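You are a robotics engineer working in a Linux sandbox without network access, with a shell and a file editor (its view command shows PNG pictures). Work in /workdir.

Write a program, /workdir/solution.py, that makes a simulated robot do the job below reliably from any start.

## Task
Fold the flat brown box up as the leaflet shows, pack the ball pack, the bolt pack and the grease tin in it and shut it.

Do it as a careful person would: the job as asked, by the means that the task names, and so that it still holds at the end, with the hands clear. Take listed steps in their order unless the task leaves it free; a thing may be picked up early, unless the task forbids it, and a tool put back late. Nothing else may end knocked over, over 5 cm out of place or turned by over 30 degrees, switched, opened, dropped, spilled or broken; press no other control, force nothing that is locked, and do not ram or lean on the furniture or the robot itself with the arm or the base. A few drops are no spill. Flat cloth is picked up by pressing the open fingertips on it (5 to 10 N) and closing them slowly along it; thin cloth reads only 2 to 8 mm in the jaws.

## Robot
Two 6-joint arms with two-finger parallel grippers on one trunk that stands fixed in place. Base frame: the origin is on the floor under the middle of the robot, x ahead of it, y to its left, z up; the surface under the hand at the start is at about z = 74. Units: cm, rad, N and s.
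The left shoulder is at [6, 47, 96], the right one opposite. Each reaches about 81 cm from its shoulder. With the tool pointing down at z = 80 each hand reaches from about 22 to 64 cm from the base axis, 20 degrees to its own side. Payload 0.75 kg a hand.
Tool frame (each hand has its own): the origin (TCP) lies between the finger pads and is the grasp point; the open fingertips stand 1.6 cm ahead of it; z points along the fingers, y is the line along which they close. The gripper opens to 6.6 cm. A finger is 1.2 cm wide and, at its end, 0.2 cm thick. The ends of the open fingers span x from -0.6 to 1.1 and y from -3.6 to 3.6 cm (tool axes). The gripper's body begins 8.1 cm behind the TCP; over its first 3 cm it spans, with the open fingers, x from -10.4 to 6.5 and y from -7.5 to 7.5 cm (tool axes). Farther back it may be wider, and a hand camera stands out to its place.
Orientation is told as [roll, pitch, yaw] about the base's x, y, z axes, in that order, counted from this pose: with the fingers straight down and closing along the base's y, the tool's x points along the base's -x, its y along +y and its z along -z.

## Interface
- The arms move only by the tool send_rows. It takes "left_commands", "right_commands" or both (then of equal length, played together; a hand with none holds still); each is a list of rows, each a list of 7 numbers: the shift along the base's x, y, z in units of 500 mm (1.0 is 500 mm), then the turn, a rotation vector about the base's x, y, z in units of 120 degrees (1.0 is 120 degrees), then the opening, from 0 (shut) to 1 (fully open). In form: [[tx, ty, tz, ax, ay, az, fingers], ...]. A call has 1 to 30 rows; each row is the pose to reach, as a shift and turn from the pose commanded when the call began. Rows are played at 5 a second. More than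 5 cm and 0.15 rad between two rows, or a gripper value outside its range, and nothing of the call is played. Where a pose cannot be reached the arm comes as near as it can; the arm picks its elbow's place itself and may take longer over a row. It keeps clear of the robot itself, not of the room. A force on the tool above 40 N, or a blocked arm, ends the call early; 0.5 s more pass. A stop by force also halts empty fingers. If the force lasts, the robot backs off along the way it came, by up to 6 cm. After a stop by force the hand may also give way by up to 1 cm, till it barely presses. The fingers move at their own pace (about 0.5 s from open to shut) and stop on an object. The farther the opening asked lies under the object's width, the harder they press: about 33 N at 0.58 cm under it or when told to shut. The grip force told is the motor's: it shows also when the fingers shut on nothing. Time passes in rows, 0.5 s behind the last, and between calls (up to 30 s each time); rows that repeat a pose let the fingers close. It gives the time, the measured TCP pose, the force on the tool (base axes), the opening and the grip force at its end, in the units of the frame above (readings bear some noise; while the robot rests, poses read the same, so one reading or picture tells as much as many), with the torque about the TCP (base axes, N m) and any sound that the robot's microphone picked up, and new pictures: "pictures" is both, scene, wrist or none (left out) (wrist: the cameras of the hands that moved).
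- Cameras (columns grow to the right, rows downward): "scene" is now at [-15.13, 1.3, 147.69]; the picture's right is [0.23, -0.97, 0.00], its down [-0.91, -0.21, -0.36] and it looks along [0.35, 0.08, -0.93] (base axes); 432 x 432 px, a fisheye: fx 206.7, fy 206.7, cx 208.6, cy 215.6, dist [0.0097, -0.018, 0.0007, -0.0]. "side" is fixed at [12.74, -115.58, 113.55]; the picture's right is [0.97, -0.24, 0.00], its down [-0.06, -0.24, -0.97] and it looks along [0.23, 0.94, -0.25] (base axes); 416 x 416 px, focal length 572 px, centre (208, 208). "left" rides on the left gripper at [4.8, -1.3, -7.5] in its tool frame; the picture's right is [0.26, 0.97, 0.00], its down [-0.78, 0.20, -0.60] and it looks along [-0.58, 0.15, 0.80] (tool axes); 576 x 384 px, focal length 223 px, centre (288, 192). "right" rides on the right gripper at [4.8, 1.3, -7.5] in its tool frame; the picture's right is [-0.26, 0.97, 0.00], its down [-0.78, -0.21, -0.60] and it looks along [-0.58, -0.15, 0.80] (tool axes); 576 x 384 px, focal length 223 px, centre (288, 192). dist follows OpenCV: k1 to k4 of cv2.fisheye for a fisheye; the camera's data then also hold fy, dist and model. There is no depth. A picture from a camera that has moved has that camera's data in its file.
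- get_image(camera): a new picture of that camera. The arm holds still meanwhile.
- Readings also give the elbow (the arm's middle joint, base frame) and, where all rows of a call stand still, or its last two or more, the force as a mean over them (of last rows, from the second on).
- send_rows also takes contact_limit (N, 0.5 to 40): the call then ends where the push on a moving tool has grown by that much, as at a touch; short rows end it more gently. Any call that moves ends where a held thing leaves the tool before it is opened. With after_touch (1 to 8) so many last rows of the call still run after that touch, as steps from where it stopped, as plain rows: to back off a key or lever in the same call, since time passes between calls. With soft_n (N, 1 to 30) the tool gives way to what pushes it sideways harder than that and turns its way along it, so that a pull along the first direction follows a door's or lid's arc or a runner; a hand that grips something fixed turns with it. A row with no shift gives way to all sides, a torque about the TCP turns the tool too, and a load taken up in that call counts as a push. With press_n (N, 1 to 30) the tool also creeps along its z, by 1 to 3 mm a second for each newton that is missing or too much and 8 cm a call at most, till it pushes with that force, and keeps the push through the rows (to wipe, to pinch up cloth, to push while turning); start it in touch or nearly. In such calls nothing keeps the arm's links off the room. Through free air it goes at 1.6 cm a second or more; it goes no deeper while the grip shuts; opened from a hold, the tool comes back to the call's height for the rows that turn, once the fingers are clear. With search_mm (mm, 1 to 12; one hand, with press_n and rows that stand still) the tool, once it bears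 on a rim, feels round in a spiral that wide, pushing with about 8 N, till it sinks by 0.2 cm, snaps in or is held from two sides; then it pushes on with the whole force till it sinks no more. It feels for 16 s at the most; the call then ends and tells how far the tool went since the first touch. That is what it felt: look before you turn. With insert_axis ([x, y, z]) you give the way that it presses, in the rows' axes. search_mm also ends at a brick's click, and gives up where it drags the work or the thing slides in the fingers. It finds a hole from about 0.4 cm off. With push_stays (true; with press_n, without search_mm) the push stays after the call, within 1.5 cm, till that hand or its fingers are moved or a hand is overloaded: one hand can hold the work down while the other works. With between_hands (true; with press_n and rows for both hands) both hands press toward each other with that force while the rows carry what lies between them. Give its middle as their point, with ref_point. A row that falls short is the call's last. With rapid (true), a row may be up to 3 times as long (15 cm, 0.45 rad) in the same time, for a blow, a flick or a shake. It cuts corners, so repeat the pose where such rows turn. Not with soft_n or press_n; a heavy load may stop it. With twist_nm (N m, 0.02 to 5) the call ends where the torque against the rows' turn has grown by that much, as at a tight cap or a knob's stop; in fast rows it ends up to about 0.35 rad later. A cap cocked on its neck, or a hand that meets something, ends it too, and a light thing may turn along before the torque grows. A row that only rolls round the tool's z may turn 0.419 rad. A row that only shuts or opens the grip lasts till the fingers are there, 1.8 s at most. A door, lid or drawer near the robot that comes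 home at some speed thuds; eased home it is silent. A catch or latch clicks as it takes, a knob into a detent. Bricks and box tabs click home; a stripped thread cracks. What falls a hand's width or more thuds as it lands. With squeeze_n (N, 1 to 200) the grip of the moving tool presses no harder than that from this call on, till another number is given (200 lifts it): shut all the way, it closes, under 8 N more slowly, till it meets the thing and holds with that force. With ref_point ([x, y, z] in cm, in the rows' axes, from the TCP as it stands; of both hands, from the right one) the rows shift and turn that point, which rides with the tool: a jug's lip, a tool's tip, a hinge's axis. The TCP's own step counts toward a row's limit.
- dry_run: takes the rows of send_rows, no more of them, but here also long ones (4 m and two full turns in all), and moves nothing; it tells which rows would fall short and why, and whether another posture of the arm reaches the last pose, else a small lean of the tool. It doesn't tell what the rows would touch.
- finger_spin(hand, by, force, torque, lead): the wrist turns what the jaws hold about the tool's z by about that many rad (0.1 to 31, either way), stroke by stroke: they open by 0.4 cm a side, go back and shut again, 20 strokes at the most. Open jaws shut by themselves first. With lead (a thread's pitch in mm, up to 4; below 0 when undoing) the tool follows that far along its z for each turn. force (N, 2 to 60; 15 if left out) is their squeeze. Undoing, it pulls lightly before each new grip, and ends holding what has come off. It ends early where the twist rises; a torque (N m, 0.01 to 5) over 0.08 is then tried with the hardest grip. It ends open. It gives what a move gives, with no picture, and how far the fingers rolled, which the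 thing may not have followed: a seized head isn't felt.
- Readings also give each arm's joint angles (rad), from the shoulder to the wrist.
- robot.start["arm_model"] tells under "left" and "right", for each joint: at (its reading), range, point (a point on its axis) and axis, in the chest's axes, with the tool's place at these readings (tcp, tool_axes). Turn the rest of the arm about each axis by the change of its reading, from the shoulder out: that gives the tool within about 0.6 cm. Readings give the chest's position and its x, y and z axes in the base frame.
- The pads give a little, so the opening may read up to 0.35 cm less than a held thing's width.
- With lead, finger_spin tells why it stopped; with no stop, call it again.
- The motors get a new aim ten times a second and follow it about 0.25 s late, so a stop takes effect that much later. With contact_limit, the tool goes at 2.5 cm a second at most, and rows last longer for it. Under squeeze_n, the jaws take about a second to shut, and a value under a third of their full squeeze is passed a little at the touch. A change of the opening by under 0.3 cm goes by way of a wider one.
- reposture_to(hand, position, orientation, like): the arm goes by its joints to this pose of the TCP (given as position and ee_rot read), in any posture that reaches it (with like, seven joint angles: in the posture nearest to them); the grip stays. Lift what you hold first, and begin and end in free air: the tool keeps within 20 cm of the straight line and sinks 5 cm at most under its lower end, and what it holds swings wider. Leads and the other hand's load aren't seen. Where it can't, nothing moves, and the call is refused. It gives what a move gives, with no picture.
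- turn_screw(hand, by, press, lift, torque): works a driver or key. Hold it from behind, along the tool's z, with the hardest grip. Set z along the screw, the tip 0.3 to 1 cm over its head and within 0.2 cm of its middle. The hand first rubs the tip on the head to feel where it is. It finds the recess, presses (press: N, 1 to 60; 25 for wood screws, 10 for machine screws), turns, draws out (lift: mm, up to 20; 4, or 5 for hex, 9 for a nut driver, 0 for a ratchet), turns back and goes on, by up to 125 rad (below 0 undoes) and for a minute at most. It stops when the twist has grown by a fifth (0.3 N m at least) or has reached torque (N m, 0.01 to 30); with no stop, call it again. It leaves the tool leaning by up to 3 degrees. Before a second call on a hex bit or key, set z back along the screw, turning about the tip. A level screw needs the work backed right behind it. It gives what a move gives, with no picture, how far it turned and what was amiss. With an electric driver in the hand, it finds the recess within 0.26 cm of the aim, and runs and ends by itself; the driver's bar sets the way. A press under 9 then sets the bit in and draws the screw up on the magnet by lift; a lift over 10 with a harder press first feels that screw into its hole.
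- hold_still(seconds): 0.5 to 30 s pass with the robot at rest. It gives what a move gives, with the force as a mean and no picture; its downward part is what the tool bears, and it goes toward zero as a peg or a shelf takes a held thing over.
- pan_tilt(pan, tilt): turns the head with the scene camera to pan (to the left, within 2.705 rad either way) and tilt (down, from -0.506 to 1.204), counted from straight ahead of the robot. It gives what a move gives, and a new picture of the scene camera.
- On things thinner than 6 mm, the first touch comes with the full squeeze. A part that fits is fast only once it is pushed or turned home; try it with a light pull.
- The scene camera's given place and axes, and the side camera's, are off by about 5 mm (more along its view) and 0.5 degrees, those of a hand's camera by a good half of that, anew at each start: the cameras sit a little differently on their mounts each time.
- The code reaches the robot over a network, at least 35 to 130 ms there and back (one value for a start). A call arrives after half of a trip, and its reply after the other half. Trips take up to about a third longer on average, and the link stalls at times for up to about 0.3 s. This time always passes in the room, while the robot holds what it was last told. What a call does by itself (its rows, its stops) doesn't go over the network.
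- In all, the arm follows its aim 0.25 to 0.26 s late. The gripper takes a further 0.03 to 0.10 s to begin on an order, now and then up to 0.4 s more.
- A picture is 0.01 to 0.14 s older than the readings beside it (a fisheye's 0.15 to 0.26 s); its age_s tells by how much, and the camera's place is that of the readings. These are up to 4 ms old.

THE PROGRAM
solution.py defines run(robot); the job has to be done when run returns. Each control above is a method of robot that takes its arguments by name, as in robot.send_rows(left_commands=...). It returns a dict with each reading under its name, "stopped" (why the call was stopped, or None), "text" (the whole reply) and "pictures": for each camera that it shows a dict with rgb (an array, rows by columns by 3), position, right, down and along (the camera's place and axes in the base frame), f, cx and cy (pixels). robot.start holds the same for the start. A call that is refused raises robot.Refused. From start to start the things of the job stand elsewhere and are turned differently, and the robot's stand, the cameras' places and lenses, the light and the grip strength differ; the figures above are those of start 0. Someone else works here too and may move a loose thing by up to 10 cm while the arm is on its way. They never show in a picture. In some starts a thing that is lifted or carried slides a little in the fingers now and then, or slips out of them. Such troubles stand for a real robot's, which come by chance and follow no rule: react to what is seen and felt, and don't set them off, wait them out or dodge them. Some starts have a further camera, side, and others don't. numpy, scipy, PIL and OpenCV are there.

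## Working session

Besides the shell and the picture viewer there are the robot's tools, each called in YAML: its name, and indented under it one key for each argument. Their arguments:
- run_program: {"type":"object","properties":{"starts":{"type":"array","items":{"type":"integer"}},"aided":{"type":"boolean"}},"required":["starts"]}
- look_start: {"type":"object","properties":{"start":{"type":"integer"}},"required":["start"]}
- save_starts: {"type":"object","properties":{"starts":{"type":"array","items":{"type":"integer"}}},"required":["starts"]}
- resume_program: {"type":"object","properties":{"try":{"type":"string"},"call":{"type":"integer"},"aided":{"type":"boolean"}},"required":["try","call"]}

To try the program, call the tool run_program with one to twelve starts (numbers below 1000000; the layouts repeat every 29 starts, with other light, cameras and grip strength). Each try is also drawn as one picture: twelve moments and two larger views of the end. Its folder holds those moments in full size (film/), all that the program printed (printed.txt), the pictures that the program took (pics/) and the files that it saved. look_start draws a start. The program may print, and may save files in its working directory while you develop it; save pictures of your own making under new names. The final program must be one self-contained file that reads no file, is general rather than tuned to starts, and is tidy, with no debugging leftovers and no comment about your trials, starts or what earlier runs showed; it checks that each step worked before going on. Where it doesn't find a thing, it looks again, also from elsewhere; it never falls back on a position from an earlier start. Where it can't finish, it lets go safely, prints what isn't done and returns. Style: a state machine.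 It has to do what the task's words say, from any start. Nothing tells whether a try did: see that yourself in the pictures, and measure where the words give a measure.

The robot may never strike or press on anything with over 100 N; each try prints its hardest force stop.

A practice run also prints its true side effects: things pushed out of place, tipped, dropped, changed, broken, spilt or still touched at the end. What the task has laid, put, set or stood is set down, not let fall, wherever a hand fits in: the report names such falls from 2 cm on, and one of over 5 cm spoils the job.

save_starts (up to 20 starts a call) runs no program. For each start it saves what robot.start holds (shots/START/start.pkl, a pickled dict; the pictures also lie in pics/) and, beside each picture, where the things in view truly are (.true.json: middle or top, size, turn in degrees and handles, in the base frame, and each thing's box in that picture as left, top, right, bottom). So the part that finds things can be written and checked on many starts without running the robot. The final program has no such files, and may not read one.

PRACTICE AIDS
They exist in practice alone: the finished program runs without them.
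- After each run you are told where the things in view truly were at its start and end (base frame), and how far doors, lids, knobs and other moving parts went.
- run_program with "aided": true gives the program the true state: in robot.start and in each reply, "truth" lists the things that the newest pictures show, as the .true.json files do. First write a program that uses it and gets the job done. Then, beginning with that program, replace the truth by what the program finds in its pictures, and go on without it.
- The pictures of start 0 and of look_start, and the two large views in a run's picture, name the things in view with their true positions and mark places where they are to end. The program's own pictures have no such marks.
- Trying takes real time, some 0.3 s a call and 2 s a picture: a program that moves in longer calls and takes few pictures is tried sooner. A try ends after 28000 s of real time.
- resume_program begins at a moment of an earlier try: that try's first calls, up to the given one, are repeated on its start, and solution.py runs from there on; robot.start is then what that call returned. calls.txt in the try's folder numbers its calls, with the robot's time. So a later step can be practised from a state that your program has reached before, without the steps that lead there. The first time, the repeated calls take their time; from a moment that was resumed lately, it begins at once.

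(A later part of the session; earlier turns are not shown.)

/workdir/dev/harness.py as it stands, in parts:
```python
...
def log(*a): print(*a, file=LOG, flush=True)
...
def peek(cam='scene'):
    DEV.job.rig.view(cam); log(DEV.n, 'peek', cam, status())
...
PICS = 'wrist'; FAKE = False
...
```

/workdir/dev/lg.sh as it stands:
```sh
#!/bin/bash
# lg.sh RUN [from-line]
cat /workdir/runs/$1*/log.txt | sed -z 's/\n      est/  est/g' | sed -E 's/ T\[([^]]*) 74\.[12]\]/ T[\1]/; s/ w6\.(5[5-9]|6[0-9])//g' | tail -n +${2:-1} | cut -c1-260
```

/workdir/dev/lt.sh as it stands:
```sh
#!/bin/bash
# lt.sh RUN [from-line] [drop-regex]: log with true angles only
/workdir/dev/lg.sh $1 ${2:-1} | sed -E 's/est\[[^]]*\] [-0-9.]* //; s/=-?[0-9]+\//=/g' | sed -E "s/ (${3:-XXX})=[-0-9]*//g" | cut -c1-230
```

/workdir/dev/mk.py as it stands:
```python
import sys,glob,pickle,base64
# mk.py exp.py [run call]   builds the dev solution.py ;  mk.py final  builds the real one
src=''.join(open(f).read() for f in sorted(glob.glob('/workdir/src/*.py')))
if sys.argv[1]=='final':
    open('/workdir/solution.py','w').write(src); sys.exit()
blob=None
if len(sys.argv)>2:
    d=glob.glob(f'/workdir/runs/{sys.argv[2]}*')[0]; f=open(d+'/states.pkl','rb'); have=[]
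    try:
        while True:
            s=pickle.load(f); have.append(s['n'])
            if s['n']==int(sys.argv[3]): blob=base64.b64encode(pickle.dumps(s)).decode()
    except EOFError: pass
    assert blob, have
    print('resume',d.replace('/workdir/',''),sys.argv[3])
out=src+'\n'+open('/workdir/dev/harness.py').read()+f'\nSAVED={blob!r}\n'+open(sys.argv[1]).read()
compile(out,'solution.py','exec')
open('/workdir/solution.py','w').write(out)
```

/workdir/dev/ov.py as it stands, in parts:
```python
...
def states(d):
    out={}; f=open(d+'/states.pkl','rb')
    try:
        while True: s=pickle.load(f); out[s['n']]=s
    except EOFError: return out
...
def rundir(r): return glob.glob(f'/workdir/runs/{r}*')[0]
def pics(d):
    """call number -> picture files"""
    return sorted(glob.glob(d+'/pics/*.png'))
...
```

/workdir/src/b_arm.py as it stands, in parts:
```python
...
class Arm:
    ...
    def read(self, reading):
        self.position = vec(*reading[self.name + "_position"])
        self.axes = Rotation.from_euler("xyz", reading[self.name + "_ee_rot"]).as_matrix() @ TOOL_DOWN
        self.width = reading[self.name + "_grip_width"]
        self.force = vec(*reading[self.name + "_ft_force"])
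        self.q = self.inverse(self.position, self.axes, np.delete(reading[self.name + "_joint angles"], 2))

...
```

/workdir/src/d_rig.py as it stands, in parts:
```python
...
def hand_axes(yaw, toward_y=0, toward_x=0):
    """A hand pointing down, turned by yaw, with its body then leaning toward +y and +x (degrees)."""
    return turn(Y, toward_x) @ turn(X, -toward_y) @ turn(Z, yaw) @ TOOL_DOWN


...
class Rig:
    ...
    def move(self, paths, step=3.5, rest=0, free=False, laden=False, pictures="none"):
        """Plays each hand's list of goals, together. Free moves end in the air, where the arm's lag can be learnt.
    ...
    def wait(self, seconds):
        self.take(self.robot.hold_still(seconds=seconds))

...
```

run_program:
  starts: [2,10,5]
  aided: true

```text
start 2: the program ran to its end; ended at 372 s after 198 calls; force stops 0; side effects: kit box front is still touched; kit box inner is still touched; picture: runs/029_start2/film.png
truly, at the start (base frame, cm): flat brown box middle [40.1, -5.7, 74.1], turned -174.0 degrees; ball pack middle [46.1, 25.2, 75.0], turned -84.0 degrees; flat brown box inside top [40.1, -5.9, 74.3], turned -174.0 degrees; bolt pack middle [58.5, 23.0, 75.0], turned -61.0 degrees; grease tin middle [33.4, 19.5, 75.0], turned -3.0 degrees; flat brown box right side middle [28.9, -6.8, 74.1], turned to -0.0 degrees (shut 90.0, open 0.0); flat brown box right front ear middle [27.8, 3.9, 74.1], turned to -0.0 degrees (shut 90.0, open 0.0); flat brown box right back ear middle [29.9, -17.5, 74.1], turned to 0.0 degrees (shut 90.0, open 0.0); flat brown box front wall middle [39.1, 5.1, 74.1], turned to -0.0 degrees (shut 90.0, open 0.0); flat brown box back wall middle [41.2, -16.5, 74.1], turned to -0.0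 degrees (shut 90.0, open 0.0); flat brown box wall top middle [38.8, 8.1, 74.1], turned to -0.0 degrees (shut 90.0, open 0.0); flat brown box inner wall middle [38.5, 11.0, 74.1], turned to -0.0 degrees (shut 90.0, open 0.0); flat brown box right lid wing middle [32.1, -28.1, 74.1], turned to 0.0 degrees (shut 90.0, open 0.0); flat brown box left side middle [51.4, -4.6, 74.1], turned to -0.0 degrees (shut 90.0, open 0.0); flat brown box lid middle [42.2, -26.7, 74.1], turned to 0.0 degrees (shut 90.0, open 0.0); flat brown box left front ear middle [50.3, 6.1, 74.1], turned to -0.0 degrees (shut 90.0, open 0.0)
truly, at the end (base frame, cm): flat brown box middle [37.5, 1.7, 80.0], turned -177.0 degrees; ball pack middle [38.6, 27.1, 75.0], turned -89.0 degrees; flat brown box inside top [37.5, 1.5, 80.1], turned -177.0 degrees; bolt pack middle [53.4, 28.8, 75.0], turned -89.0 degrees; grease tin middle [30.4, 28.6, 75.0], turned -1.0 degrees; flat brown box wall top middle [37.1, 8.3, 86.9], turned to 92.4 degrees (shut 90.0, open 0.0); flat brown box front wall middle [37.1, 9.1, 84.4], turned to 88.6 degrees (shut 90.0, open 0.0); flat brown box inner wall middle [37.2, 7.2, 84.3], turned to 60.5 degrees (shut 90.0, open 0.0); flat brown box left front ear middle [42.8, 9.0, 84.3], turned to 89.5 degrees (shut 90.0, open 0.0); flat brown box right front ear middle [31.4, 8.5, 84.3], turned to 89.5 degrees (shut 90.0, open 0.0); flat brown box back wall middle [38.0, -8.9, 77.7], turned to 1.6 degrees (shut 90.0, open 0.0); flat brown box lid middle [38.4, -19.0, 76.0], turned to 2.1 degrees (shut 90.0, open 0.0); flat brown box left back ear middle [43.6, -6.5, 80.8], turned to 85.2 degrees (shut 90.0, open 0.0); flat brown box left side middle [46.1, 1.5, 82.6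], turned to 90.0 degrees (shut 90.0, open 0.0); flat brown box right back ear middle [32.1, -7.1, 80.8], turned to 84.5 degrees (shut 90.0, open 0.0); flat brown box right side middle [28.8, 0.7, 82.6], turned to 90.0 degrees (shut 90.0, open 0.0)
truly, parts that move: flat brown box right side turns from 90 (shut) to 0 (open) degrees: -0 at the start, -0 to 154 on the way, 90 at the end; flat brown box right front ear turns from 90 (shut) to 0 (open) degrees: -0 at the start, -56 to 145.2 on the way, 89.5 at the end; flat brown box right back ear turns from 90 (shut) to 0 (open) degrees: 0 at the start, -56 to 144.5 on the way, 84.5 at the end; flat brown box front wall turns from 90 (shut) to 0 (open) degrees: -0 at the start, -1.4 to 90.5 on the way, 88.6 at the end; flat brown box back wall turns from 90 (shut) to 0 (open) degrees: -0 at the start, -2.3 to 2.3 on the way, 1.6 at the end; flat brown box wall top turns from 90 (shut) to 0 (open) degrees: -0 at the start, -0.3 to 96.6 on the way, 92.4 at the end; flat brown box inner wall turns from 90 (shut) to 0 (open) degrees: -0 at the start, -0 to 65.5 on the way, 60.5 at the end; flat brown box right lid wing turns from 90 (shut) to 0 (open) degrees: 0 at the start, 0 to 0.2 on the way, 0.2 at the end

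start 10: the program ran to its end; ended at 385 s after 210 calls; force stops 0; side effects: kit box front is still touched; kit box inner is still touched; picture: runs/029_start10/film.png
truly, at the start (base frame, cm): flat brown box middle [37.2, -9.1, 74.1], turned -178.0 degrees; ball pack middle [41.8, 13.8, 75.0], turned -167.0 degrees; flat brown box inside top [37.2, -9.2, 74.3], turned -178.0 degrees; bolt pack middle [51.6, 19.8, 75.0], turned 133.0 degrees; grease tin middle [34.9, 24.9, 75.0], turned 126.0 degrees; flat brown box right side middle [25.9, -9.4, 74.1], turned to -0.0 degrees (shut 90.0, open 0.0); flat brown box right front ear middle [25.7, 1.4, 74.1], turned to -0.0 degrees (shut 90.0, open 0.0); flat brown box front wall middle [36.9, 1.7, 74.1], turned to -0.0 degrees (shut 90.0, open 0.0); flat brown box wall top middle [36.9, 4.7, 74.1], turned to -0.0 degrees (shut 90.0, open 0.0); flat brown box inner wall middle [36.8, 7.7, 74.1], turned to -0.0 degrees (shut 90.0, open 0.0); flat brown box right back ear middle [26.2, -20.1, 74.1], turned to 0.0 degrees (shut 90.0, open 0.0); flat brown box back wall middle [37.5, -19.9, 74.1], turned to -0.0 degrees (shut 90.0, open 0.0); flat brown box left side middle [48.6, -8.8, 74.1], turned to -0.0 degrees (shut 90.0, open 0.0); flat brown box left front ear middle [48.2, 2.0, 74.1], turned to -0.0 degrees (shut 90.0, open 0.0); masking tape middle [72.0, 24.0, 75.2], turned -90.0 degrees; flat brown box left back ear middle [48.8, -19.5, 74.1], turned to 0.0 degrees (shut 90.0, open 0.0)
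truly, at the end (base frame, cm): flat brown box middle [37.2, 2.1, 79.9], turned 180.0 degrees; ball pack middle [48.0, 29.2, 75.0], turned 89.0 degrees; flat brown box inside top [37.2, 1.9, 80.0], turned 180.0 degrees; bolt pack middle [53.7, 27.2, 75.0], turned 89.0 degrees; grease tin middle [42.0, 27.6, 75.0], turned 127.0 degrees; flat brown box wall top middle [37.2, 8.8, 86.7], turned to 89.8 degrees (shut 90.0, open 0.0); flat brown box inner wall middle [37.2, 7.5, 84.2], turned to 58.7 degrees (shut 90.0, open 0.0); flat brown box front wall middle [37.2, 9.6, 84.2], turned to 88.3 degrees (shut 90.0, open 0.0); flat brown box left front ear middle [42.9, 9.2, 84.1], turned to 89.5 degrees (shut 90.0, open 0.0); flat brown box right front ear middle [31.5, 9.2, 84.1], turned to 89.5 degrees (shut 90.0, open 0.0); flat brown box back wall middle [37.2, -8.5, 77.7], turned to 1.1 degrees (shut 90.0, open 0.0); flat brown box lid middle [37.2, -18.7, 76.0], turned to 1.8 degrees (shut 90.0, open 0.0); flat brown box left back ear middle [42.9, -6.3, 80.8], turned to 85.1 degrees (shut 90.0, open 0.0); flat brown box right back ear middle [31.5, -6.4, 80.8], turned to 84.4 degrees (shut 90.0, open 0.0); flat brown box left side middle [45.8, 1.6, 82.5], turned to 90.2 degrees (shut 90.0, open 0.0); flat brown box right side middle [28.6, 1.6, 82.5], turned to 90.0 degrees (shut 90.0, open 0.0)
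truly, parts that move: flat brown box right side turns from 90 (shut) to 0 (open) degrees: -0 at the start, -0 to 151.8 on the way, 90 at the end; flat brown box right front ear turns from 90 (shut) to 0 (open) degrees: -0 at the start, -48.4 to 144.4 on the way, 89.5 at the end; flat brown box front wall turns from 90 (shut) to 0 (open) degrees: -0 at the start, -0.1 to 90.5 on the way, 88.3 at the end; flat brown box wall top turns from 90 (shut) to 0 (open) degrees: -0 at the start, -0.3 to 97.4 on the way, 89.8 at the end; flat brown box inner wall turns from 90 (shut) to 0 (open) degrees: -0 at the start, -0 to 63.1 on the way, 58.7 at the end; flat brown box right back ear turns from 90 (shut) to 0 (open) degrees: 0 at the start, -48.3 to 145 on the way, 84.4 at the end; flat brown box back wall turns from 90 (shut) to 0 (open) degrees: -0 at the start, -0.6 to 1.1 on the way, 1.1 at the end; flat brown box left side turns from 90 (shut) to 0 (open) degrees: -0 at the start, -0 to 158.5 on the way, 90.2 at the end

start 5: the program ran to its end; ended at 361 s after 188 calls; force stops 0; side effects: kit box front is still touched; kit box inner is still touched; picture: runs/029_start5/film.png
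truly, at the start (base frame, cm): flat brown box middle [37.2, -16.6, 74.1], turned -174.0 degrees; ball pack middle [29.7, 25.6, 75.0], turned 98.0 degrees; flat brown box inside top [37.2, -16.8, 74.3], turned -174.0 degrees; bolt pack middle [53.2, 10.7, 75.0], turned -98.0 degrees; grease tin middle [42.9, 12.5, 75.0], turned 4.0 degrees; flat brown box back wall middle [38.3, -27.4, 74.1], turned to -0.0 degrees (shut 90.0, open 0.0); flat brown box right side middle [26.0, -17.7, 74.1], turned to -0.0 degrees (shut 90.0, open 0.0); flat brown box left side middle [48.5, -15.5, 74.1], turned to -0.0 degrees (shut 90.0, open 0.0); flat brown box front wall middle [36.2, -5.8, 74.1], turned to -0.0 degrees (shut 90.0, open 0.0); flat brown box right back ear middle [27.0, -28.4, 74.1], turned to 0.0 degrees (shut 90.0, open 0.0); flat brown box left back ear middle [49.5, -26.2, 74.1], turned to 0.0 degrees (shut 90.0, open 0.0); flat brown box wall top middle [35.9, -2.9, 74.1], turned to -0.0 degrees (shut 90.0, open 0.0); flat brown box right front ear middle [24.9, -7.0, 74.1], turned to -0.0 degrees (shut 90.0, open 0.0); flat brown box left front ear middle [47.4, -4.8, 74.1], turned to -0.0 degrees (shut 90.0, open 0.0); flat brown box inner wall middle [35.6, 0.1, 74.1], turned to -0.0 degrees (shut 90.0, open 0.0); flat brown box lid middle [39.3, -37.6, 74.1], turned to 0.0 degrees (shut 90.0, open 0.0)
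truly, at the end (base frame, cm): flat brown box middle [37.9, 1.1, 79.8], turned -178.0 degrees; ball pack middle [29.7, 25.6, 75.0], turned 98.0 degrees; flat brown box inside top [37.9, 0.9, 79.9], turned -178.0 degrees; bolt pack middle [53.1, 26.3, 75.0], turned -90.0 degrees; grease tin middle [42.9, 26.5, 75.0], turned 4.0 degrees; flat brown box wall top middle [37.7, 7.9, 86.8], turned to 69.7 degrees (shut 90.0, open 0.0); flat brown box inner wall middle [37.8, 6.5, 84.4], turned to 77.9 degrees (shut 90.0, open 0.0); flat brown box front wall middle [37.7, 8.6, 84.1], turned to 86.9 degrees (shut 90.0, open 0.0); flat brown box left front ear middle [43.5, 8.4, 84.0], turned to 89.4 degrees (shut 90.0, open 0.0); flat brown box right front ear middle [32.0, 8.0, 84.0], turned to 89.4 degrees (shut 90.0, open 0.0); flat brown box back wall middle [38.2, -9.5, 77.6], turned to 1.5 degrees (shut 90.0, open 0.0); flat brown box lid middle [38.5, -19.7, 76.0], turned to 1.7 degrees (shut 90.0, open 0.0); flat brown box left back ear middle [43.9, -7.2, 80.7], turned to 85.1 degrees (shut 90.0, open 0.0); flat brown box right back ear middle [32.4, -7.6, 80.7], turned to 84.3 degrees (shut 90.0, open 0.0); flat brown box left side middle [46.6, 0.8, 82.4], turned to 90.1 degrees (shut 90.0, open 0.0); flat brown box right side middle [29.3, 0.3, 82.4], turned to 89.2 degrees (shut 90.0, open 0.0)
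truly, parts that move: flat brown box back wall turns from 90 (shut) to 0 (open) degrees: -0 at the start, -1 to 1.5 on the way, 1.5 at the end; flat brown box right side turns from 90 (shut) to 0 (open) degrees: -0 at the start, -0 to 153.2 on the way, 89.2 at the end; flat brown box left side turns from 90 (shut) to 0 (open) degrees: -0 at the start, -0 to 158.2 on the way, 90.1 at the end; flat brown box front wall turns from 90 (shut) to 0 (open) degrees: -0 at the start, -0.6 to 90.5 on the way, 86.9 at the end; flat brown box right back ear turns from 90 (shut) to 0 (open) degrees: 0 at the start, -53.2 to 144.3 on the way, 84.3 at the end; flat brown box left back ear turns from 90 (shut) to 0 (open) degrees: 0 at the start, -68.7 to 145.3 on the way, 85.1 at the end; flat brown box wall top turns from 90 (shut) to 0 (open) degrees: -0 at the start, -0.4 to 80.7 on the way, 69.7 at the end; flat brown box right front ear turns from 90 (shut) to 0 (open) degrees: -0 at the start, -53.3 to 145 on the way, 89.4 at the end
```

```bash
cd /workdir; for s in 2 10 5; do echo "--$s"; dev/lt.sh 029_start$s 1 'FBE|NBE|FS|NS|FFE|NFE' | grep -E '^short|^held' | cut -c1-110;  dev/lt.sh 029_start$s 1 'FBE|NBE|FS|NS|FFE|NFE' | sed -n '/== roll/,$p' | grep -v '^ *File\|\^\^' | cut -c1-190 | head -19; done
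```

```text
--2
held 0.5192307692307693 T[40.9 -6.1] 1
held 0.5869565217391305 T[40.9 -6.1] 1
short [11.9 6.5 3.1 -5.6 -5.9 -5.6 -5.4 -4.1 -3.8 -2.9] 0.2890290944627312
held 0.7058823529411765 T[41.3 -6.0] 3
held 0.8333333333333334 T[41.3 -6.0] 3
short [8.6 4.0 2.3 1.1 0.1 -0.3 -0.6 -0.7 -0.9] 12.963681953394437
held 0.8636363636363636 T[37.9 0.0] 3 FW=6 WT=14 IW=37
held 0.8695652173913043 T[37.9 0.0] 3 FW=6 WT=12 IW=33
== roll
187 t=352 |l [-0.12 15.99 5.89] d[-0.12 -0.20 0.05] e0.7 F[-3 2 2] w4.98  T[38.0 0.0] 3 FW=50 WT=2 IW=19
188 t=355 |l [0.07 7.55 5.91] d[0.07 0.39 -0.11] e0.4 F[-4 5 4] w4.94  T[38.0 0.0] 3 FW=90 WT=11 IW=35
189 t=357 |l [0.19 7.01 5.06] d[0.19 0.28 0.19] e0.5 F[-2 4 2] w4.69  T[38.0 0.0] 3 FW=90 WT=33 IW=46
190 t=358 |l [0.22 6.74 4.30] d[0.22 0.03 0.28] e0.5 F[-3 4 5] w4.11  T[38.0 0.0] 3 FW=90 WT=54 IW=48
191 t=361 |r [0.33 -14.25 10.04] d[0.33 -0.25 0.04] e0.5 F[5 4 -2]  T[38.0 0.0] 3 FW=90 WT=56 IW=48
192 t=362 |l [0.17 6.81 3.47] d[0.17 -0.08 0.29] e0.5 F[-2 3 5] w3.34  T[38.0 0.0] 3 FW=87 WT=82 IW=45
193   ! stopped in row 3 (left hand): the held thing left the tool; the commanded pose is now the measured one
194 t=365 |l [0.10 7.36 2.79] d[0.10 0.01 0.26] e0.6 F[-1 1 4] w2.09
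194 t=365 |l [0.10 7.36 2.79] d[0.10 0.01 0.26] e0.6 F[-1 1 4] w2.09  T[37.9 0.1] 3 FW=89 WT=95 IW=60
195 t=368 |l [0.13 7.35 2.82] d[0.13 -0.45 0.82] e1.6 F[-1 1 14] w1.72  T[37.9 0.0] 3 FW=89 WT=95 IW=66
196 t=370 |l [-0.08 8.01 1.84] d[-0.08 0.21 -0.16] e0.4 F[0 1 5] w2.29
197 t=372 |l [-0.23 8.13 9.91] d[-0.23 0.33 -0.09] e0.5 F[-0 1 -3] w2.43  T[37.4 1.7 79.9] 3 tilt13 FW=88 WT=92 IW=60 BW=2 lid=2
198 peek scene T[37.4 1.7 80.0] 3 tilt13 FW=89 WT=92 IW=60 lid=2
END 198 t=372 T[37.4 1.7 80.0] 3 tilt13 FW=89 WT=92 IW=60 lid=2
--10
held 0.15789473684210525 T[41.3 -6.2] -1
held 0.6764705882352942 T[41.3 -6.2] -1
held 0.88 T[41.3 -6.2] -1
short [12.0 7.4 2.9 -4.5 -7.0 -6.9 -6.2 -5.1 -4.4 -3.8] 0.0
held 0.8333333333333334 T[41.6 -6.3] 1
held 0.8333333333333334 T[41.7 -6.2] 1
short [7.1 3.4 2.4 1.6 0.0 -0.4 -0.8 -1.0 -1.1] 11.91716049243759
held 0.88 T[37.5 0.6] 0 FW=8 WT=15 IW=34
held 0.88 T[37.5 0.6] 0 FW=5 WT=14 IW=30
== roll
200 t=366 |l [-0.12 16.19 5.90] d[-0.12 -0.00 0.06] e0.2 F[-3 2 2] w4.98  T[37.5 0.5] 0 FW=48 WT=4 IW=17
201 t=370 |l [0.19 7.35 5.90] d[0.19 0.19 -0.12] e0.3 F[-5 5 5] w4.88  T[37.5 0.5] 0 FW=90 WT=13 IW=32
202 t=371 |l [0.30 6.78 5.17] d[0.30 0.05 0.30] e0.4 F[-1 3 3] w4.67  T[37.5 0.5] 0 FW=90 WT=34 IW=42
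203 t=373 |l [0.28 6.59 4.14] d[0.28 -0.12 0.12] e0.7 F[2 -1 4] w4.12  T[37.5 0.5] 0 FW=85 WT=68 IW=40
204 t=376 |r [0.29 -14.15 9.93] d[0.29 -0.15 -0.07] e0.6 F[4 4 -1]  T[37.5 0.5] 0 FW=86 WT=68 IW=40
205 t=377 |l [0.23 6.68 3.30] d[0.23 -0.21 0.12] e0.4 F[-2 1 5] w3.25  T[37.5 0.4] 0 FW=88 WT=94 IW=39
206 t=378 |l [0.24 6.87 3.02] d[0.24 -0.48 0.49] e1.0 F[-4 3 7] w2.15  T[37.5 0.5] 0 FW=89 WT=97 IW=54
207 t=381 |l [0.22 6.90 3.01] d[0.22 -0.90 1.01] e1.6 F[-3 1 11] w1.73  T[37.5 0.4] 0 FW=89 WT=97 IW=63
208 t=383 |l [0.11 7.37 2.09] d[0.11 -0.43 0.08] e0.4 F[-1 -1 5] w2.59
209 t=385 |l [-0.01 7.65 10.00] d[-0.01 -0.15 -0.00] e0.4 F[1 -2 -4] w2.52  T[37.2 2.1 79.9] 0 tilt12 FW=88 WT=90 IW=59
210 peek scene T[37.2 2.1 79.9] 0 tilt12 FW=88 WT=90 IW=59
END 210 t=385 T[37.2 2.1 79.9] 0 tilt12 FW=88 WT=90 IW=59
--5
held 0.5869565217391305 T[39.4 -7.4] 0
held 0.5777777777777777 T[39.3 -7.4] 0
short [11.8 5.3 3.3 -3.9 -6.2 -6.3 -5.9 -5.3 -4.6 -4.4] 0.0
held 0.8333333333333334 T[39.6 -7.3] 2
held 0.8333333333333334 T[39.7 -7.3] 2
short [7.8 3.9 2.0 1.6 0.2 -0.1 -0.4 -0.5 -0.6] 13.134764960149749
held 0.8636363636363636 T[38.2 -0.4] 1 WT=15 IW=25
held 0.8695652173913043 T[38.3 -0.4] 1 WT=14 IW=31
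== roll
177 t=342 |l [-0.13 16.23 5.83] d[-0.13 0.04 -0.01] e0.3 F[-4 2 2] w5.00  T[38.3 -0.4] 1 FW=50 WT=1 IW=20
178 t=346 |l [0.30 7.46 5.97] d[0.30 0.30 -0.05] e0.6 F[-5 5 5] w4.93  T[38.3 -0.4] 1 FW=90 WT=10 IW=35
179 t=347 |l [0.38 6.89 5.09] d[0.38 0.16 0.22] e0.2 F[-1 2 2] w4.69  T[38.3 -0.4] 1 FW=90 WT=30 IW=48
180 t=348 |l [0.44 6.64 4.29] d[0.44 -0.07 0.27] e0.5 F[-4 2 6] w4.18  T[38.3 -0.4] 1 FW=90 WT=51 IW=51
181 t=351 |r [0.32 -14.15 9.92] d[0.32 -0.15 -0.08] e0.4 F[5 4 -1]  T[38.3 -0.4] 1 FW=90 WT=52 IW=51
182 t=352 |l [0.42 6.78 3.52] d[0.42 -0.11 0.35] e0.5 F[-3 3 4] w3.57  T[38.3 -0.5] 1 FW=90 WT=74 IW=52
183   ! stopped in row 3 (left hand): the held thing left the tool; the commanded pose is now the measured one
184 t=355 |l [0.22 7.39 2.69] d[0.22 0.04 0.16] e0.5 F[-0 1 5] w1.84
184 t=355 |l [0.22 7.39 2.69] d[0.22 0.04 0.16] e0.5 F[-0 1 5] w1.84  T[38.2 -0.4] 2 FW=88 WT=81 IW=81
185 t=358 |l [0.23 7.41 2.70] d[0.23 -0.39 0.70] e1.3 F[1 -0 13] w1.49  T[38.2 -0.4] 2 FW=89 WT=79 IW=88
186 t=360 |l [0.22 7.42 2.75] d[0.22 -0.38 0.75] e1.3 F[-1 0 0] w2.52
187 t=361 |l [0.04 7.88 9.97] d[0.04 0.08 -0.03] e0.3 F[5 -6 -2] w2.54  T[37.9 1.1 79.7] 2 tilt12 FW=87 WT=70 IW=78
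188 peek scene T[37.9 1.1 79.8] 2 tilt12 FW=87 WT=70 IW=78
END 188 t=361 T[37.9 1.1 79.8] 2 tilt12 FW=87 WT=70 IW=78
```

```bash
cd /workdir; ls runs/029_start2/pics/*.png | tail -14; ls runs/029_start2/film; sed -n '193,197p' runs/029_start2/calls.txt | cut -c1-250; ls start0/pics; cat dev/ov.py | head -40
```

```text
runs/029_start2/pics/214_left.png
runs/029_start2/pics/216_left.png
runs/029_start2/pics/219_left.png
runs/029_start2/pics/220_left.png
runs/029_start2/pics/221_left.png
runs/029_start2/pics/223_left.png
runs/029_start2/pics/224_left.png
runs/029_start2/pics/225_right.png
runs/029_start2/pics/226_left.png
runs/029_start2/pics/227_left.png
runs/029_start2/pics/228_left.png
runs/029_start2/pics/229_left.png
runs/029_start2/pics/231_left.png
runs/029_start2/pics/232_scene.png
00_0s.png
01_25s.png
02_46s.png
03_73s.png
04_89s.png
05_113s.png
06_136s.png
07_172s.png
08_211s.png
09_263s.png
10_318s.png
11_372s.png
193 363.6 s send_rows
194 365.2 s send_rows
195 367.5 s send_rows
196 369.6 s send_rows
197 371.8 s send_rows
000_left.json
000_left.png
000_right.json
000_right.png
000_scene.json
000_scene.png
000_side.json
000_side.png
# ov.py RUN cols width name[:l,t,r,b][@call] ...  pictures with the model drawn in -> v/o.png
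import sys,glob,pickle,json
from PIL import Image,ImageDraw
exec(''.join(open(f).read() for f in sorted(glob.glob('/workdir/src/[a-e]*.py'))))
def states(d):
    out={}; f=open(d+'/states.pkl','rb')
    try:
        while True: s=pickle.load(f); out[s['n']]=s
    except EOFError: return out
S0=pickle.load(open('/workdir/shots/10/start.pkl','rb'))
def rebuild(s):
    arms={h:Arm(h,S0) for h in HANDS}
    for h,dd in s['arms'].items(): arms[h].__dict__.update(pickle.loads(pickle.dumps({k:v for k,v in dd.items() if k not in('goal','command')})))
    tr=Tracker(arms); tr.__dict__.update(pickle.loads(pickle.dumps(s['box']))); return arms,tr
def picture(p):
    j=json.load(open(p[:-4]+'.json')); j['rgb']=np.array(Image.open(p).convert('RGB')); return j
def rundir(r): return glob.glob(f'/workdir/runs/{r}*')[0]
def pics(d):
    """call number -> picture files"""
    return sorted(glob.glob(d+'/pics/*.png'))
if __name__=='__main__':
    d=rundir(sys.argv[1]); cols=int(sys.argv[2]); w=int(sys.argv[3]); ST=states(d); ims=[]
    for a in sys.argv[4:]:
        a,*at=a.split('@'); n,*c=a.split(':'); p=sorted(glob.glob(f'{d}/pics/{n}*.png'))[0]; pic=picture(p); cam=p[:-4].split('_')[-1]
        crop=tuple(map(int,c[0].split(','))) if c else (0,0,*pic['rgb'].shape[1::-1]); k=w/(crop[2]-crop[0])
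        im=Image.fromarray((255*(pic['rgb']/255.)**0.75).astype(np.uint8)).crop(crop).resize((w,int(k*(crop[3]-crop[1]))),Image.LANCZOS); D=ImageDraw.Draw(im)
        if at:
            arms,tr=rebuild(ST[int(at[0])]); v=View(cam,pic,arms); C=tr.camera(v)[0]
            _,_,px,_,oc=tr.edges(v,C,tr.poses())
            for q,o in zip((px+0.5-crop[:2])*k,oc): D.ellipse([q[0]-1,q[1]-1,q[0]+1,q[1]+1],fill=(0,255,255) if o else (0,255,0))
            for h,arm in arms.items():
                t,R=arm.true_tip()
                for s in(-1,1):
                    q=(C.project(np.array([t+R@vec(x,s*arm.width/2,0) for x in(-.5,.5)]))+0.5-crop[:2])*k; D.line(q.ravel().tolist(),fill=(255,0,0))
        if cam in HANDS: im=im.rotate(180)
        ImageDraw.Draw(im).text((3,3),p.split('/')[-1][:-4],fill=(255,255,0)); ims.append(im)
    rows=[ims[i:i+cols] for i in range(0,len(ims),cols)]
    W=Image.new('RGB',(cols*w,sum(max(i.size[1] for i in r) for r in rows))); y=0
    for r in rows:
        for k,i in enumerate(r): W.paste(i,(k*w,y))
```

```bash
cd /workdir; python3 dev/ov.py 029_start2 2 640 226 228 229 231
```

```text
(no output)
```

View /workdir/v/o.png

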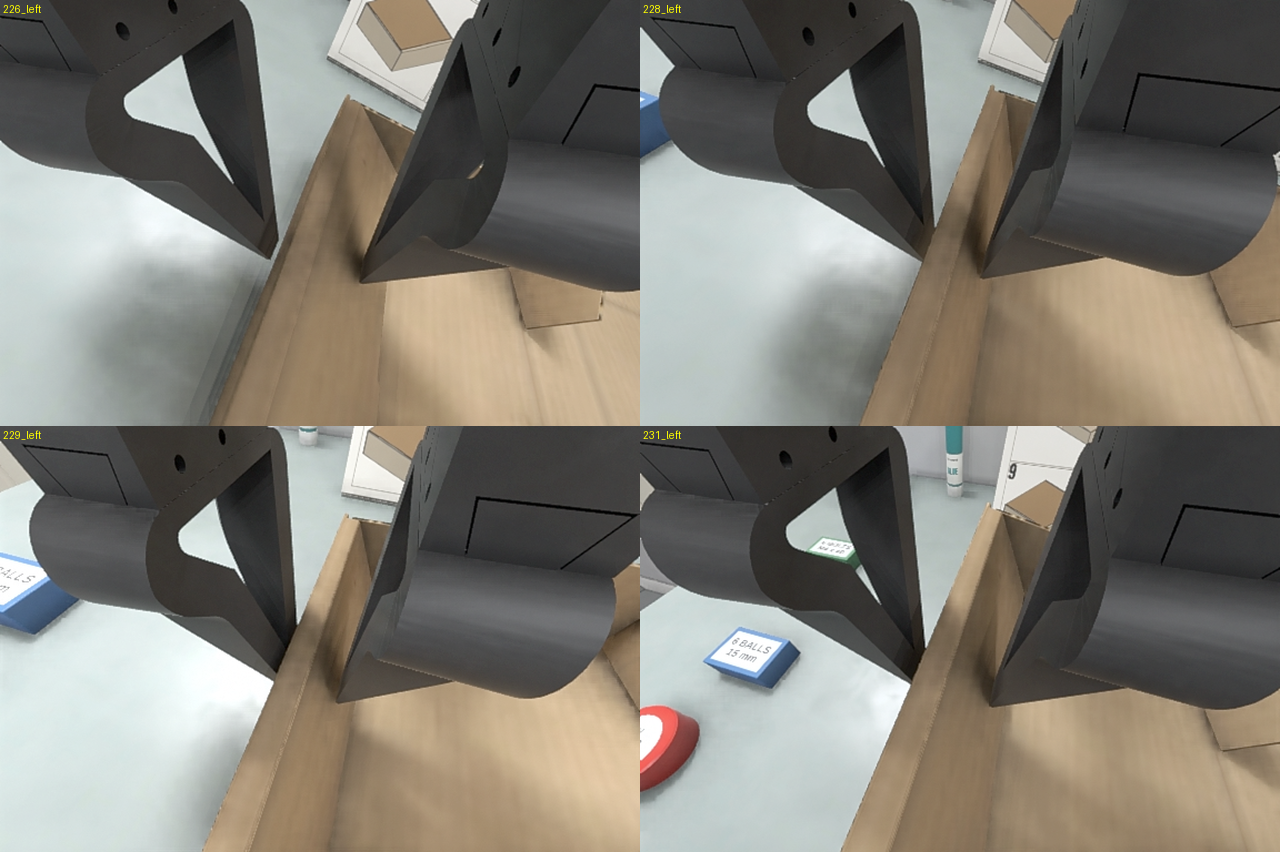

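```bash
cd /workdir; ls runs/029_start2/pics/*_left.png | sed -n '1,3p;40,60p' | tr '\n' ' '; python3 - <<'E'
import glob,json,numpy as np,cv2
exec(''.join(open(f).read() for f in sorted(glob.glob('/workdir/src/[a-e]*.py'))))
import sys; sys.argv=['x']; 
exec(open('dev/ov.py').read().split("if __name__")[0].split("\n",4)[4])
from PIL import Image
import pickle
d=rundir('029_start2'); ST=states(d)
ps=[p for p in pics(d) if 'left' in p]
print([p.split('/')[-1][:3] for p in ps])
E
```

```text
runs/029_start2/pics/000_left.png runs/029_start2/pics/004_left.png runs/029_start2/pics/008_left.png runs/029_start2/pics/229_left.png runs/029_start2/pics/231_left.png Traceback (most recent call last):
  File "<stdin>", line 4, in <module>
  File "<string>", line 6, in <module>
NameError: name 'pickle' is not defined. Did you forget to import 'pickle'?
```

```bash
cd /workdir; ls runs/029_start2/pics/*_left.png | sed 's/.*\///;s/_left.png//' | tr '\n' ' '; python3 dev/ov.py 029_start2 2 640 206 214:100,100,450,384 223:150,100,450,300 224:150,100,450,300 2>&1 | tail -1
```

```text
000 004 008 011 014 024 034 036 038 048 051 057 062 080 100 117 133 163 168 175 180 184 187 191 196 197 204 208 211 214 216 219 220 221 223 224 226 227 228 229 231 IndexError: list index out of range
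```

```bash
cd /workdir; python3 dev/ov.py 029_start2 2 600 204 211
```

```text
(no output)
```

View /workdir/v/o.png

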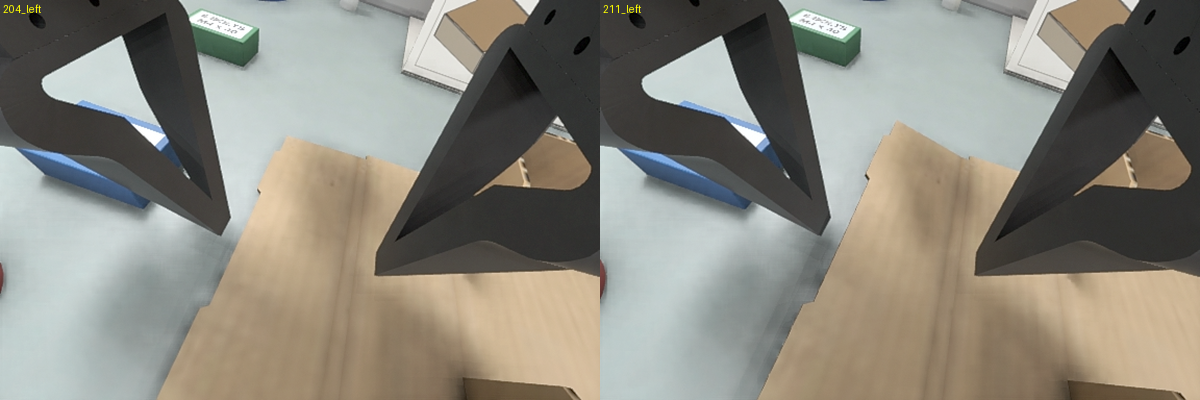

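```bash
cd /workdir; cat > dev/e15.py <<'E'
def experiment(j):
    g=j.rig
    def at(inner,outer,z,down=0,lean=0,w=None): return g.at((0,(inner+outer)/2,z),hand_axes(0,lean),outer-inner if w is None else w,-down*Z)
    g.move({'left':[at(5.0,8.5,2.3,0,5),at(5.0,8.45,1.6),at(5.1,8.45,1.0)]},step=0.8,rest=1,pictures=PICS)
    g.move({'left':[at(5.8,8.35,1.0)]},rest=1,pictures=PICS)
    g.move({'left':[at(6.5,8.35,1.0),at(7.3,8.3,1.0,w=0)]},rest=3,pictures=PICS)
    g.move({'left':[at(7.3,8.3,1.0,4,w=0)]},rest=3,pictures=PICS)
    g.move({'left':[at(7.0,8.6,1.0)]},rest=2,pictures=PICS)
    g.move({'left':[at(5.0,9.5,1.0)]},rest=2,pictures=PICS)
E
python3 dev/mk.py dev/e15.py 029_start2 192
```

```text
resume runs/029_start2 192
```

resume_program:
  try: "runs/029_start2"
  call: 192
  aided: true

```text
start 2: the program ran to its end; ended at 370 s after 6 calls; force stops 0; side effects: none; picture: runs/030_start2/film.png
truly, at the start (base frame, cm): flat brown box middle [40.1, -5.7, 74.1], turned -174.0 degrees; ball pack middle [46.1, 25.2, 75.0], turned -84.0 degrees; flat brown box inside top [40.1, -5.9, 74.3], turned -174.0 degrees; bolt pack middle [58.5, 23.0, 75.0], turned -61.0 degrees; grease tin middle [33.4, 19.5, 75.0], turned -3.0 degrees; flat brown box right side middle [28.9, -6.8, 74.1], turned to -0.0 degrees (shut 90.0, open 0.0); flat brown box right front ear middle [27.8, 3.9, 74.1], turned to -0.0 degrees (shut 90.0, open 0.0); flat brown box right back ear middle [29.9, -17.5, 74.1], turned to 0.0 degrees (shut 90.0, open 0.0); flat brown box front wall middle [39.1, 5.1, 74.1], turned to -0.0 degrees (shut 90.0, open 0.0); flat brown box back wall middle [41.2, -16.5, 74.1], turned to -0.0 degrees (shut 90.0, open 0.0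); flat brown box wall top middle [38.8, 8.1, 74.1], turned to -0.0 degrees (shut 90.0, open 0.0); flat brown box inner wall middle [38.5, 11.0, 74.1], turned to -0.0 degrees (shut 90.0, open 0.0); flat brown box right lid wing middle [32.1, -28.1, 74.1], turned to 0.0 degrees (shut 90.0, open 0.0); flat brown box left side middle [51.4, -4.6, 74.1], turned to -0.0 degrees (shut 90.0, open 0.0); flat brown box lid middle [42.2, -26.7, 74.1], turned to 0.0 degrees (shut 90.0, open 0.0); flat brown box left front ear middle [50.3, 6.1, 74.1], turned to -0.0 degrees (shut 90.0, open 0.0)
truly, at the end (base frame, cm): flat brown box middle [37.9, 0.1, 74.2], turned -178.0 degrees; ball pack middle [38.6, 27.1, 75.0], turned -88.0 degrees; flat brown box inside top [37.9, -0.1, 74.3], turned -178.0 degrees; bolt pack middle [53.5, 29.0, 75.0], turned -89.0 degrees; grease tin middle [30.3, 28.6, 75.0], turned -1.0 degrees; flat brown box inner wall middle [37.6, 7.6, 77.0], turned to 103.6 degrees (shut 90.0, open 0.0); flat brown box front wall middle [37.6, 8.3, 76.8], turned to 89.7 degrees (shut 90.0, open 0.0); flat brown box wall top middle [37.6, 8.0, 79.5], turned to 75.4 degrees (shut 90.0, open 0.0); flat brown box left front ear middle [43.3, 8.2, 76.8], turned to 89.6 degrees (shut 90.0, open 0.0); flat brown box right front ear middle [31.9, 7.7, 76.8], turned to 89.6 degrees (shut 90.0, open 0.0); flat brown box left side middle [46.6, 0.5, 76.8], turned to 90.0 degrees (shut 90.0, open 0.0); flat brown box right side middle [29.3, -0.2, 76.8], turned to 90.0 degrees (shut 90.0, open 0.0); flat brown box back wall middle [38.3, -10.7, 74.2], turned to -0.0 degrees (shut 90.0, open 0.0); flat brown box left back ear middle [44.0, -7.7, 76.8], turned to 85.5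 degrees (shut 90.0, open 0.0); flat brown box right back ear middle [32.5, -8.2, 76.8], turned to 84.3 degrees (shut 90.0, open 0.0); flat brown box lid middle [38.7, -21.0, 74.1], turned to 0.0 degrees (shut 90.0, open 0.0)
truly, parts that move: flat brown box right side turns from 90 (shut) to 0 (open) degrees: -0 at the start, -0 to 154.7 on the way, 90 at the end; flat brown box right front ear turns from 90 (shut) to 0 (open) degrees: -0 at the start, -58.4 to 145 on the way, 89.6 at the end; flat brown box right back ear turns from 90 (shut) to 0 (open) degrees: 0 at the start, -58.4 to 144.3 on the way, 84.3 at the end; flat brown box front wall turns from 90 (shut) to 0 (open) degrees: -0 at the start, -0.2 to 90.5 on the way, 89.7 at the end; flat brown box back wall turns from 90 (shut) to 0 (open) degrees: -0 at the start, -3.1 to 0.2 on the way, -0 at the end; flat brown box wall top turns from 90 (shut) to 0 (open) degrees: -0 at the start, -0.3 to 96.9 on the way, 75.4 at the end; flat brown box inner wall turns from 90 (shut) to 0 (open) degrees: -0 at the start, -0 to 109.1 on the way, 103.6 at the end; flat brown box right lid wing turns from 90 (shut) to 0 (open) degrees: 0 at the start, 0 to 0.3 on the way, 0.2 at the end
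```

```bash
cd /workdir; dev/lt.sh 030 1 'FBE|NBE|FS|NS|FFE|NFE'
```

```text
193 t=363 |l [0.00 6.86 1.26] d[0.00 0.08 0.26] e0.5 F[-2 2 5] w3.40  T[38.0 0.3] 3 FW=89 WT=97 IW=53
194 t=364 |l [-0.02 6.94 1.20] d[-0.02 -0.13 0.20] e0.6 F[5 -7 -1] w2.44  T[38.0 -0.1] 3 FW=89 WT=96 IW=64
195 t=366 |l [0.01 7.64 1.39] d[0.01 -0.16 0.39] e0.7 F[4 -7 -0] w0.85  T[38.0 -0.2] 2 FW=90 WT=71 IW=109
196 t=367 |l [-0.03 7.87 1.42] d[-0.03 0.07 0.42] e0.7 F[-1 -0 2] w0.85  T[37.9 0.1] 2 FW=90 WT=72 IW=108
197 t=368 |l [0.00 7.84 1.39] d[0.00 0.04 0.39] e0.7 F[1 -2 -1] w1.65  T[37.9 0.1] 2 FW=90 WT=75 IW=104
198 t=370 |l [0.04 7.44 1.00] d[0.04 0.19 0.00] e0.3 F[-4 6 2] w4.55  T[37.9 0.1] 2 FW=90 WT=75 IW=104
END 198 t=370 T[37.9 0.1] 2 FW=90 WT=75 IW=104
```

```bash
cd /workdir; cat > dev/e15.py <<'E'
def experiment(j):
    g=j.rig
    def at(inner,outer,z,down=0,lean=0,w=None): return g.at((0,(inner+outer)/2,z),hand_axes(0,lean),outer-inner if w is None else w,-down*Z)
    g.move({'left':[at(5.0,8.5,2.3,0,5),at(5.0,8.45,1.6),at(5.1,8.45,1.0)]},step=0.8,rest=1)
    g.move({'left':[at(5.8,8.35,1.0),at(6.5,8.35,1.0),at(7.3,8.3,1.0,w=0)]},rest=3,pictures=PICS)
    g.move({'left':[at(7.0,8.6,1.0)]},rest=2,pictures=PICS)
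    g.move({'left':[at(6.0,9.5,1.0),at(6,9.5,8)]},rest=1,free=True,pictures=PICS)
    def top(z,down): return g.at((0,7.75,z),hand_axes(-90),0,-down*Z)
    g.move({'left':[top(8.5,0),top(6.5,0)]},rest=1,free=True,pictures=PICS)
    for f in (3,8,14,20):
        g.move({'left':[top(5.7,f)]},rest=2,step=0.5,pictures=PICS)
    g.wait(5)
    g.move({'left':[top(5.7,0),top(8,0)]},rest=1,free=True,pictures=PICS)
    g.wait(5); peek('left')
E
python3 dev/mk.py dev/e15.py 029_start2 192
```

```text
resume runs/029_start2 192
```

resume_program:
  try: "runs/029_start2"
  call: 192
  aided: true

```text
start 2: the program ran to its end; ended at 393 s after 16 calls; force stops 0; side effects: none; picture: runs/031_start2/film.png
truly, at the start (base frame, cm): flat brown box middle [40.1, -5.7, 74.1], turned -174.0 degrees; ball pack middle [46.1, 25.2, 75.0], turned -84.0 degrees; flat brown box inside top [40.1, -5.9, 74.3], turned -174.0 degrees; bolt pack middle [58.5, 23.0, 75.0], turned -61.0 degrees; grease tin middle [33.4, 19.5, 75.0], turned -3.0 degrees; flat brown box right side middle [28.9, -6.8, 74.1], turned to -0.0 degrees (shut 90.0, open 0.0); flat brown box right front ear middle [27.8, 3.9, 74.1], turned to -0.0 degrees (shut 90.0, open 0.0); flat brown box right back ear middle [29.9, -17.5, 74.1], turned to 0.0 degrees (shut 90.0, open 0.0); flat brown box front wall middle [39.1, 5.1, 74.1], turned to -0.0 degrees (shut 90.0, open 0.0); flat brown box back wall middle [41.2, -16.5, 74.1], turned to -0.0 degrees (shut 90.0, open 0.0); flat brown box wall top middle [38.8, 8.1, 74.1], turned to -0.0 degrees (shut 90.0, open 0.0); flat brown box inner wall middle [38.5, 11.0, 74.1], turned to -0.0 degrees (shut 90.0, open 0.0); flat brown box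 right lid wing middle [32.1, -28.1, 74.1], turned to 0.0 degrees (shut 90.0, open 0.0); flat brown box left side middle [51.4, -4.6, 74.1], turned to -0.0 degrees (shut 90.0, open 0.0); flat brown box lid middle [42.2, -26.7, 74.1], turned to 0.0 degrees (shut 90.0, open 0.0); flat brown box left front ear middle [50.3, 6.1, 74.1], turned to -0.0 degrees (shut 90.0, open 0.0)
truly, at the end (base frame, cm): flat brown box middle [37.7, 0.3, 74.2], turned -178.0 degrees; ball pack middle [38.6, 27.1, 75.0], turned -88.0 degrees; flat brown box inside top [37.8, 0.1, 74.3], turned -178.0 degrees; bolt pack middle [53.5, 29.0, 75.0], turned -89.0 degrees; grease tin middle [30.3, 28.6, 75.0], turned -1.0 degrees; flat brown box wall top middle [37.4, 8.1, 79.6], turned to 70.0 degrees (shut 90.0, open 0.0); flat brown box inner wall middle [37.4, 7.7, 77.1], turned to 107.7 degrees (shut 90.0, open 0.0); flat brown box front wall middle [37.4, 8.5, 76.8], turned to 89.7 degrees (shut 90.0, open 0.0); flat brown box left front ear middle [43.1, 8.4, 76.8], turned to 89.6 degrees (shut 90.0, open 0.0); flat brown box right front ear middle [31.7, 7.9, 76.8], turned to 89.6 degrees (shut 90.0, open 0.0); flat brown box back wall middle [38.2, -10.5, 74.2], turned to -0.1 degrees (shut 90.0, open 0.0); flat brown box left back ear middle [43.8, -7.5, 76.8], turned to 85.3 degrees (shut 90.0, open 0.0); flat brown box lid middle [38.7, -20.8, 74.1], turned to 0.1 degrees (shut 90.0, open 0.0); flat brown box right back ear middle [32.4, -8.1, 76.8], turned to 84.1 degrees (shut 90.0, open 0.0); flat brown box left side middle [46.4, 0.7, 76.8], turned to 90.0 degrees (shut 90.0, open 0.0); flat brown box right side middle [29.1, -0.1, 76.8], turned to 89.9 degrees (shut 90.0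, open 0.0)
truly, parts that move: flat brown box right side turns from 90 (shut) to 0 (open) degrees: -0 at the start, -0 to 90 on the way, 89.9 at the end; flat brown box right front ear turns from 90 (shut) to 0 (open) degrees: -0 at the start, -0 to 89.6 on the way, 89.6 at the end; flat brown box right back ear turns from 90 (shut) to 0 (open) degrees: 0 at the start, 0 to 84.8 on the way, 84.1 at the end; flat brown box front wall turns from 90 (shut) to 0 (open) degrees: -0 at the start, -0 to 89.9 on the way, 89.7 at the end; flat brown box back wall turns from 90 (shut) to 0 (open) degrees: -0 at the start, -0.8 to 0.3 on the way, -0.1 at the end; flat brown box wall top turns from 90 (shut) to 0 (open) degrees: -0 at the start, -0 to 95.4 on the way, 70 at the end; flat brown box inner wall turns from 90 (shut) to 0 (open) degrees: -0 at the start, -0 to 109.1 on the way, 107.7 at the end; flat brown box right lid wing turns from 90 (shut) to 0 (open) degrees: 0 at the start, 0 to 0 on the way, 0 at the end
```

```bash
cd /workdir; dev/lt.sh 031 1 'FBE|NBE|FS|NS|FFE|NFE'
```

```text
193   ! stopped in row 6 (left hand): the held thing left the tool; the commanded pose is now the measured one
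194   ! stopped in row 2 (left hand): the held thing left the tool; the commanded pose is now the measured one
195   ! stopped in row 2 (left hand): the held thing left the tool; the commanded pose is now the measured one
196 t=366 |l [-0.05 6.92 0.79] d[-0.05 0.14 -0.21] e0.2 F[2 -3 0] w3.42
196 t=366 |l [-0.05 6.92 0.79] d[-0.05 0.14 -0.21] e0.2 F[2 -3 0] w3.42
196 t=366 |l [-0.05 6.92 0.79] d[-0.05 0.14 -0.21] e0.2 F[2 -3 0] w3.42
196 t=366 |l [-0.05 6.92 0.79] d[-0.05 0.14 -0.21] e0.2 F[2 -3 0] w3.42
197 t=368 |l [-0.23 7.96 0.73] d[-0.23 0.16 -0.27] e0.4 F[6 -7 -1] w0.85  T[37.8 0.2] 2 FW=90 WT=71 IW=109
198 t=370 |l [-0.21 7.96 0.73] d[-0.21 0.16 -0.27] e0.4 F[3 -6 -2] w1.67  T[37.8 0.2] 2 FW=90 WT=70 IW=108
199 t=371 |l [-0.26 8.09 7.59] d[-0.26 0.34 -0.41] e0.5 F[1 0 -4] w3.54  T[37.8 0.2] 2 FW=90 WT=70 IW=108
200 t=375 |l [0.19 7.62 6.55] d[0.19 -0.13 0.05] e0.7 F[1 -1 3] w0.00  T[37.8 0.2] 2 FW=90 WT=70 IW=108
201 t=376 |l [-0.08 7.78 5.78] d[-0.08 0.03 0.08] e0.4 F[-0 0 8] w0.00  T[37.8 0.2] 2 FW=90 WT=70 IW=108
202 t=378 |l [-0.07 7.78 5.77] d[-0.07 0.03 0.07] e0.4 F[1 -2 12] w0.00  T[37.8 0.2] 2 FW=90 WT=70 IW=108
203 t=379 |l [-0.07 7.79 5.76] d[-0.07 0.04 0.06] e0.4 F[1 -4 17] w0.00  T[37.8 0.2] 2 FW=90 WT=70 IW=108
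204 t=380 |l [-0.07 7.81 5.75] d[-0.07 0.06 0.05] e0.4 F[-0 -1 22] w0.00  T[37.8 0.2] 2 FW=90 WT=70 IW=108
206 t=387 |l [-0.12 7.89 7.97] d[-0.12 0.14 -0.03] e0.5 F[-0 -1 -2] w0.00  T[37.7 0.3] 2 FW=90 WT=70 IW=108
208 peek left T[37.7 0.3] 2 FW=90 WT=70 IW=108
END 208 t=393 T[37.7 0.3] 2 FW=90 WT=70 IW=108
```

```bash
cd /workdir; cat > dev/e15.py <<'E'
def experiment(j):
    g=j.rig
    def at(inner,outer,z,down=0,lean=0,w=None): return g.at((0,(inner+outer)/2,z),hand_axes(0,lean),outer-inner if w is None else w,-down*Z)
    g.move({'left':[at(5.0,8.5,2.3,0,5),at(5.0,8.45,1.6),at(5.1,8.45,1.3)]},step=0.8,rest=1)
    g.move({'left':[at(5.8,8.35,1.3),at(6.5,8.35,1.3),at(7.3,8.3,1.3,w=0)]},rest=3,pictures=PICS)
    r=g.move({'left':[at(7.3,8.3,1.3,w=0.75)]},rest=3,pictures=PICS); log(r['left_finger_force'])
    for z,f in ((1.0,5),(0.8,10),(0.6,15),(0.5,20)):
        r=g.move({'left':[at(7.3,8.3,z,f,w=0.75)]},rest=2,pictures=PICS); log(r['left_finger_force'])
    g.move({'left':[at(7.0,8.6,1.0)]},rest=2,pictures=PICS)
    g.move({'left':[at(6.0,9.5,1.0),at(6,9.5,8)]},rest=1,free=True,pictures=PICS)
    def top(z,down): return g.at((0,7.75,z),hand_axes(-90),0,-down*Z)
    g.move({'left':[top(8.5,0),top(6.5,0)]},rest=1,free=True)
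    for f in (5,15):
        g.move({'left':[top(5.6,f)]},rest=2,step=0.5,pictures=PICS)
    g.move({'left':[top(5.7,0),top(8,0)]},rest=1,free=True,pictures=PICS)
E
python3 dev/mk.py dev/e15.py 029_start2 192
```

```text
resume runs/029_start2 192
```

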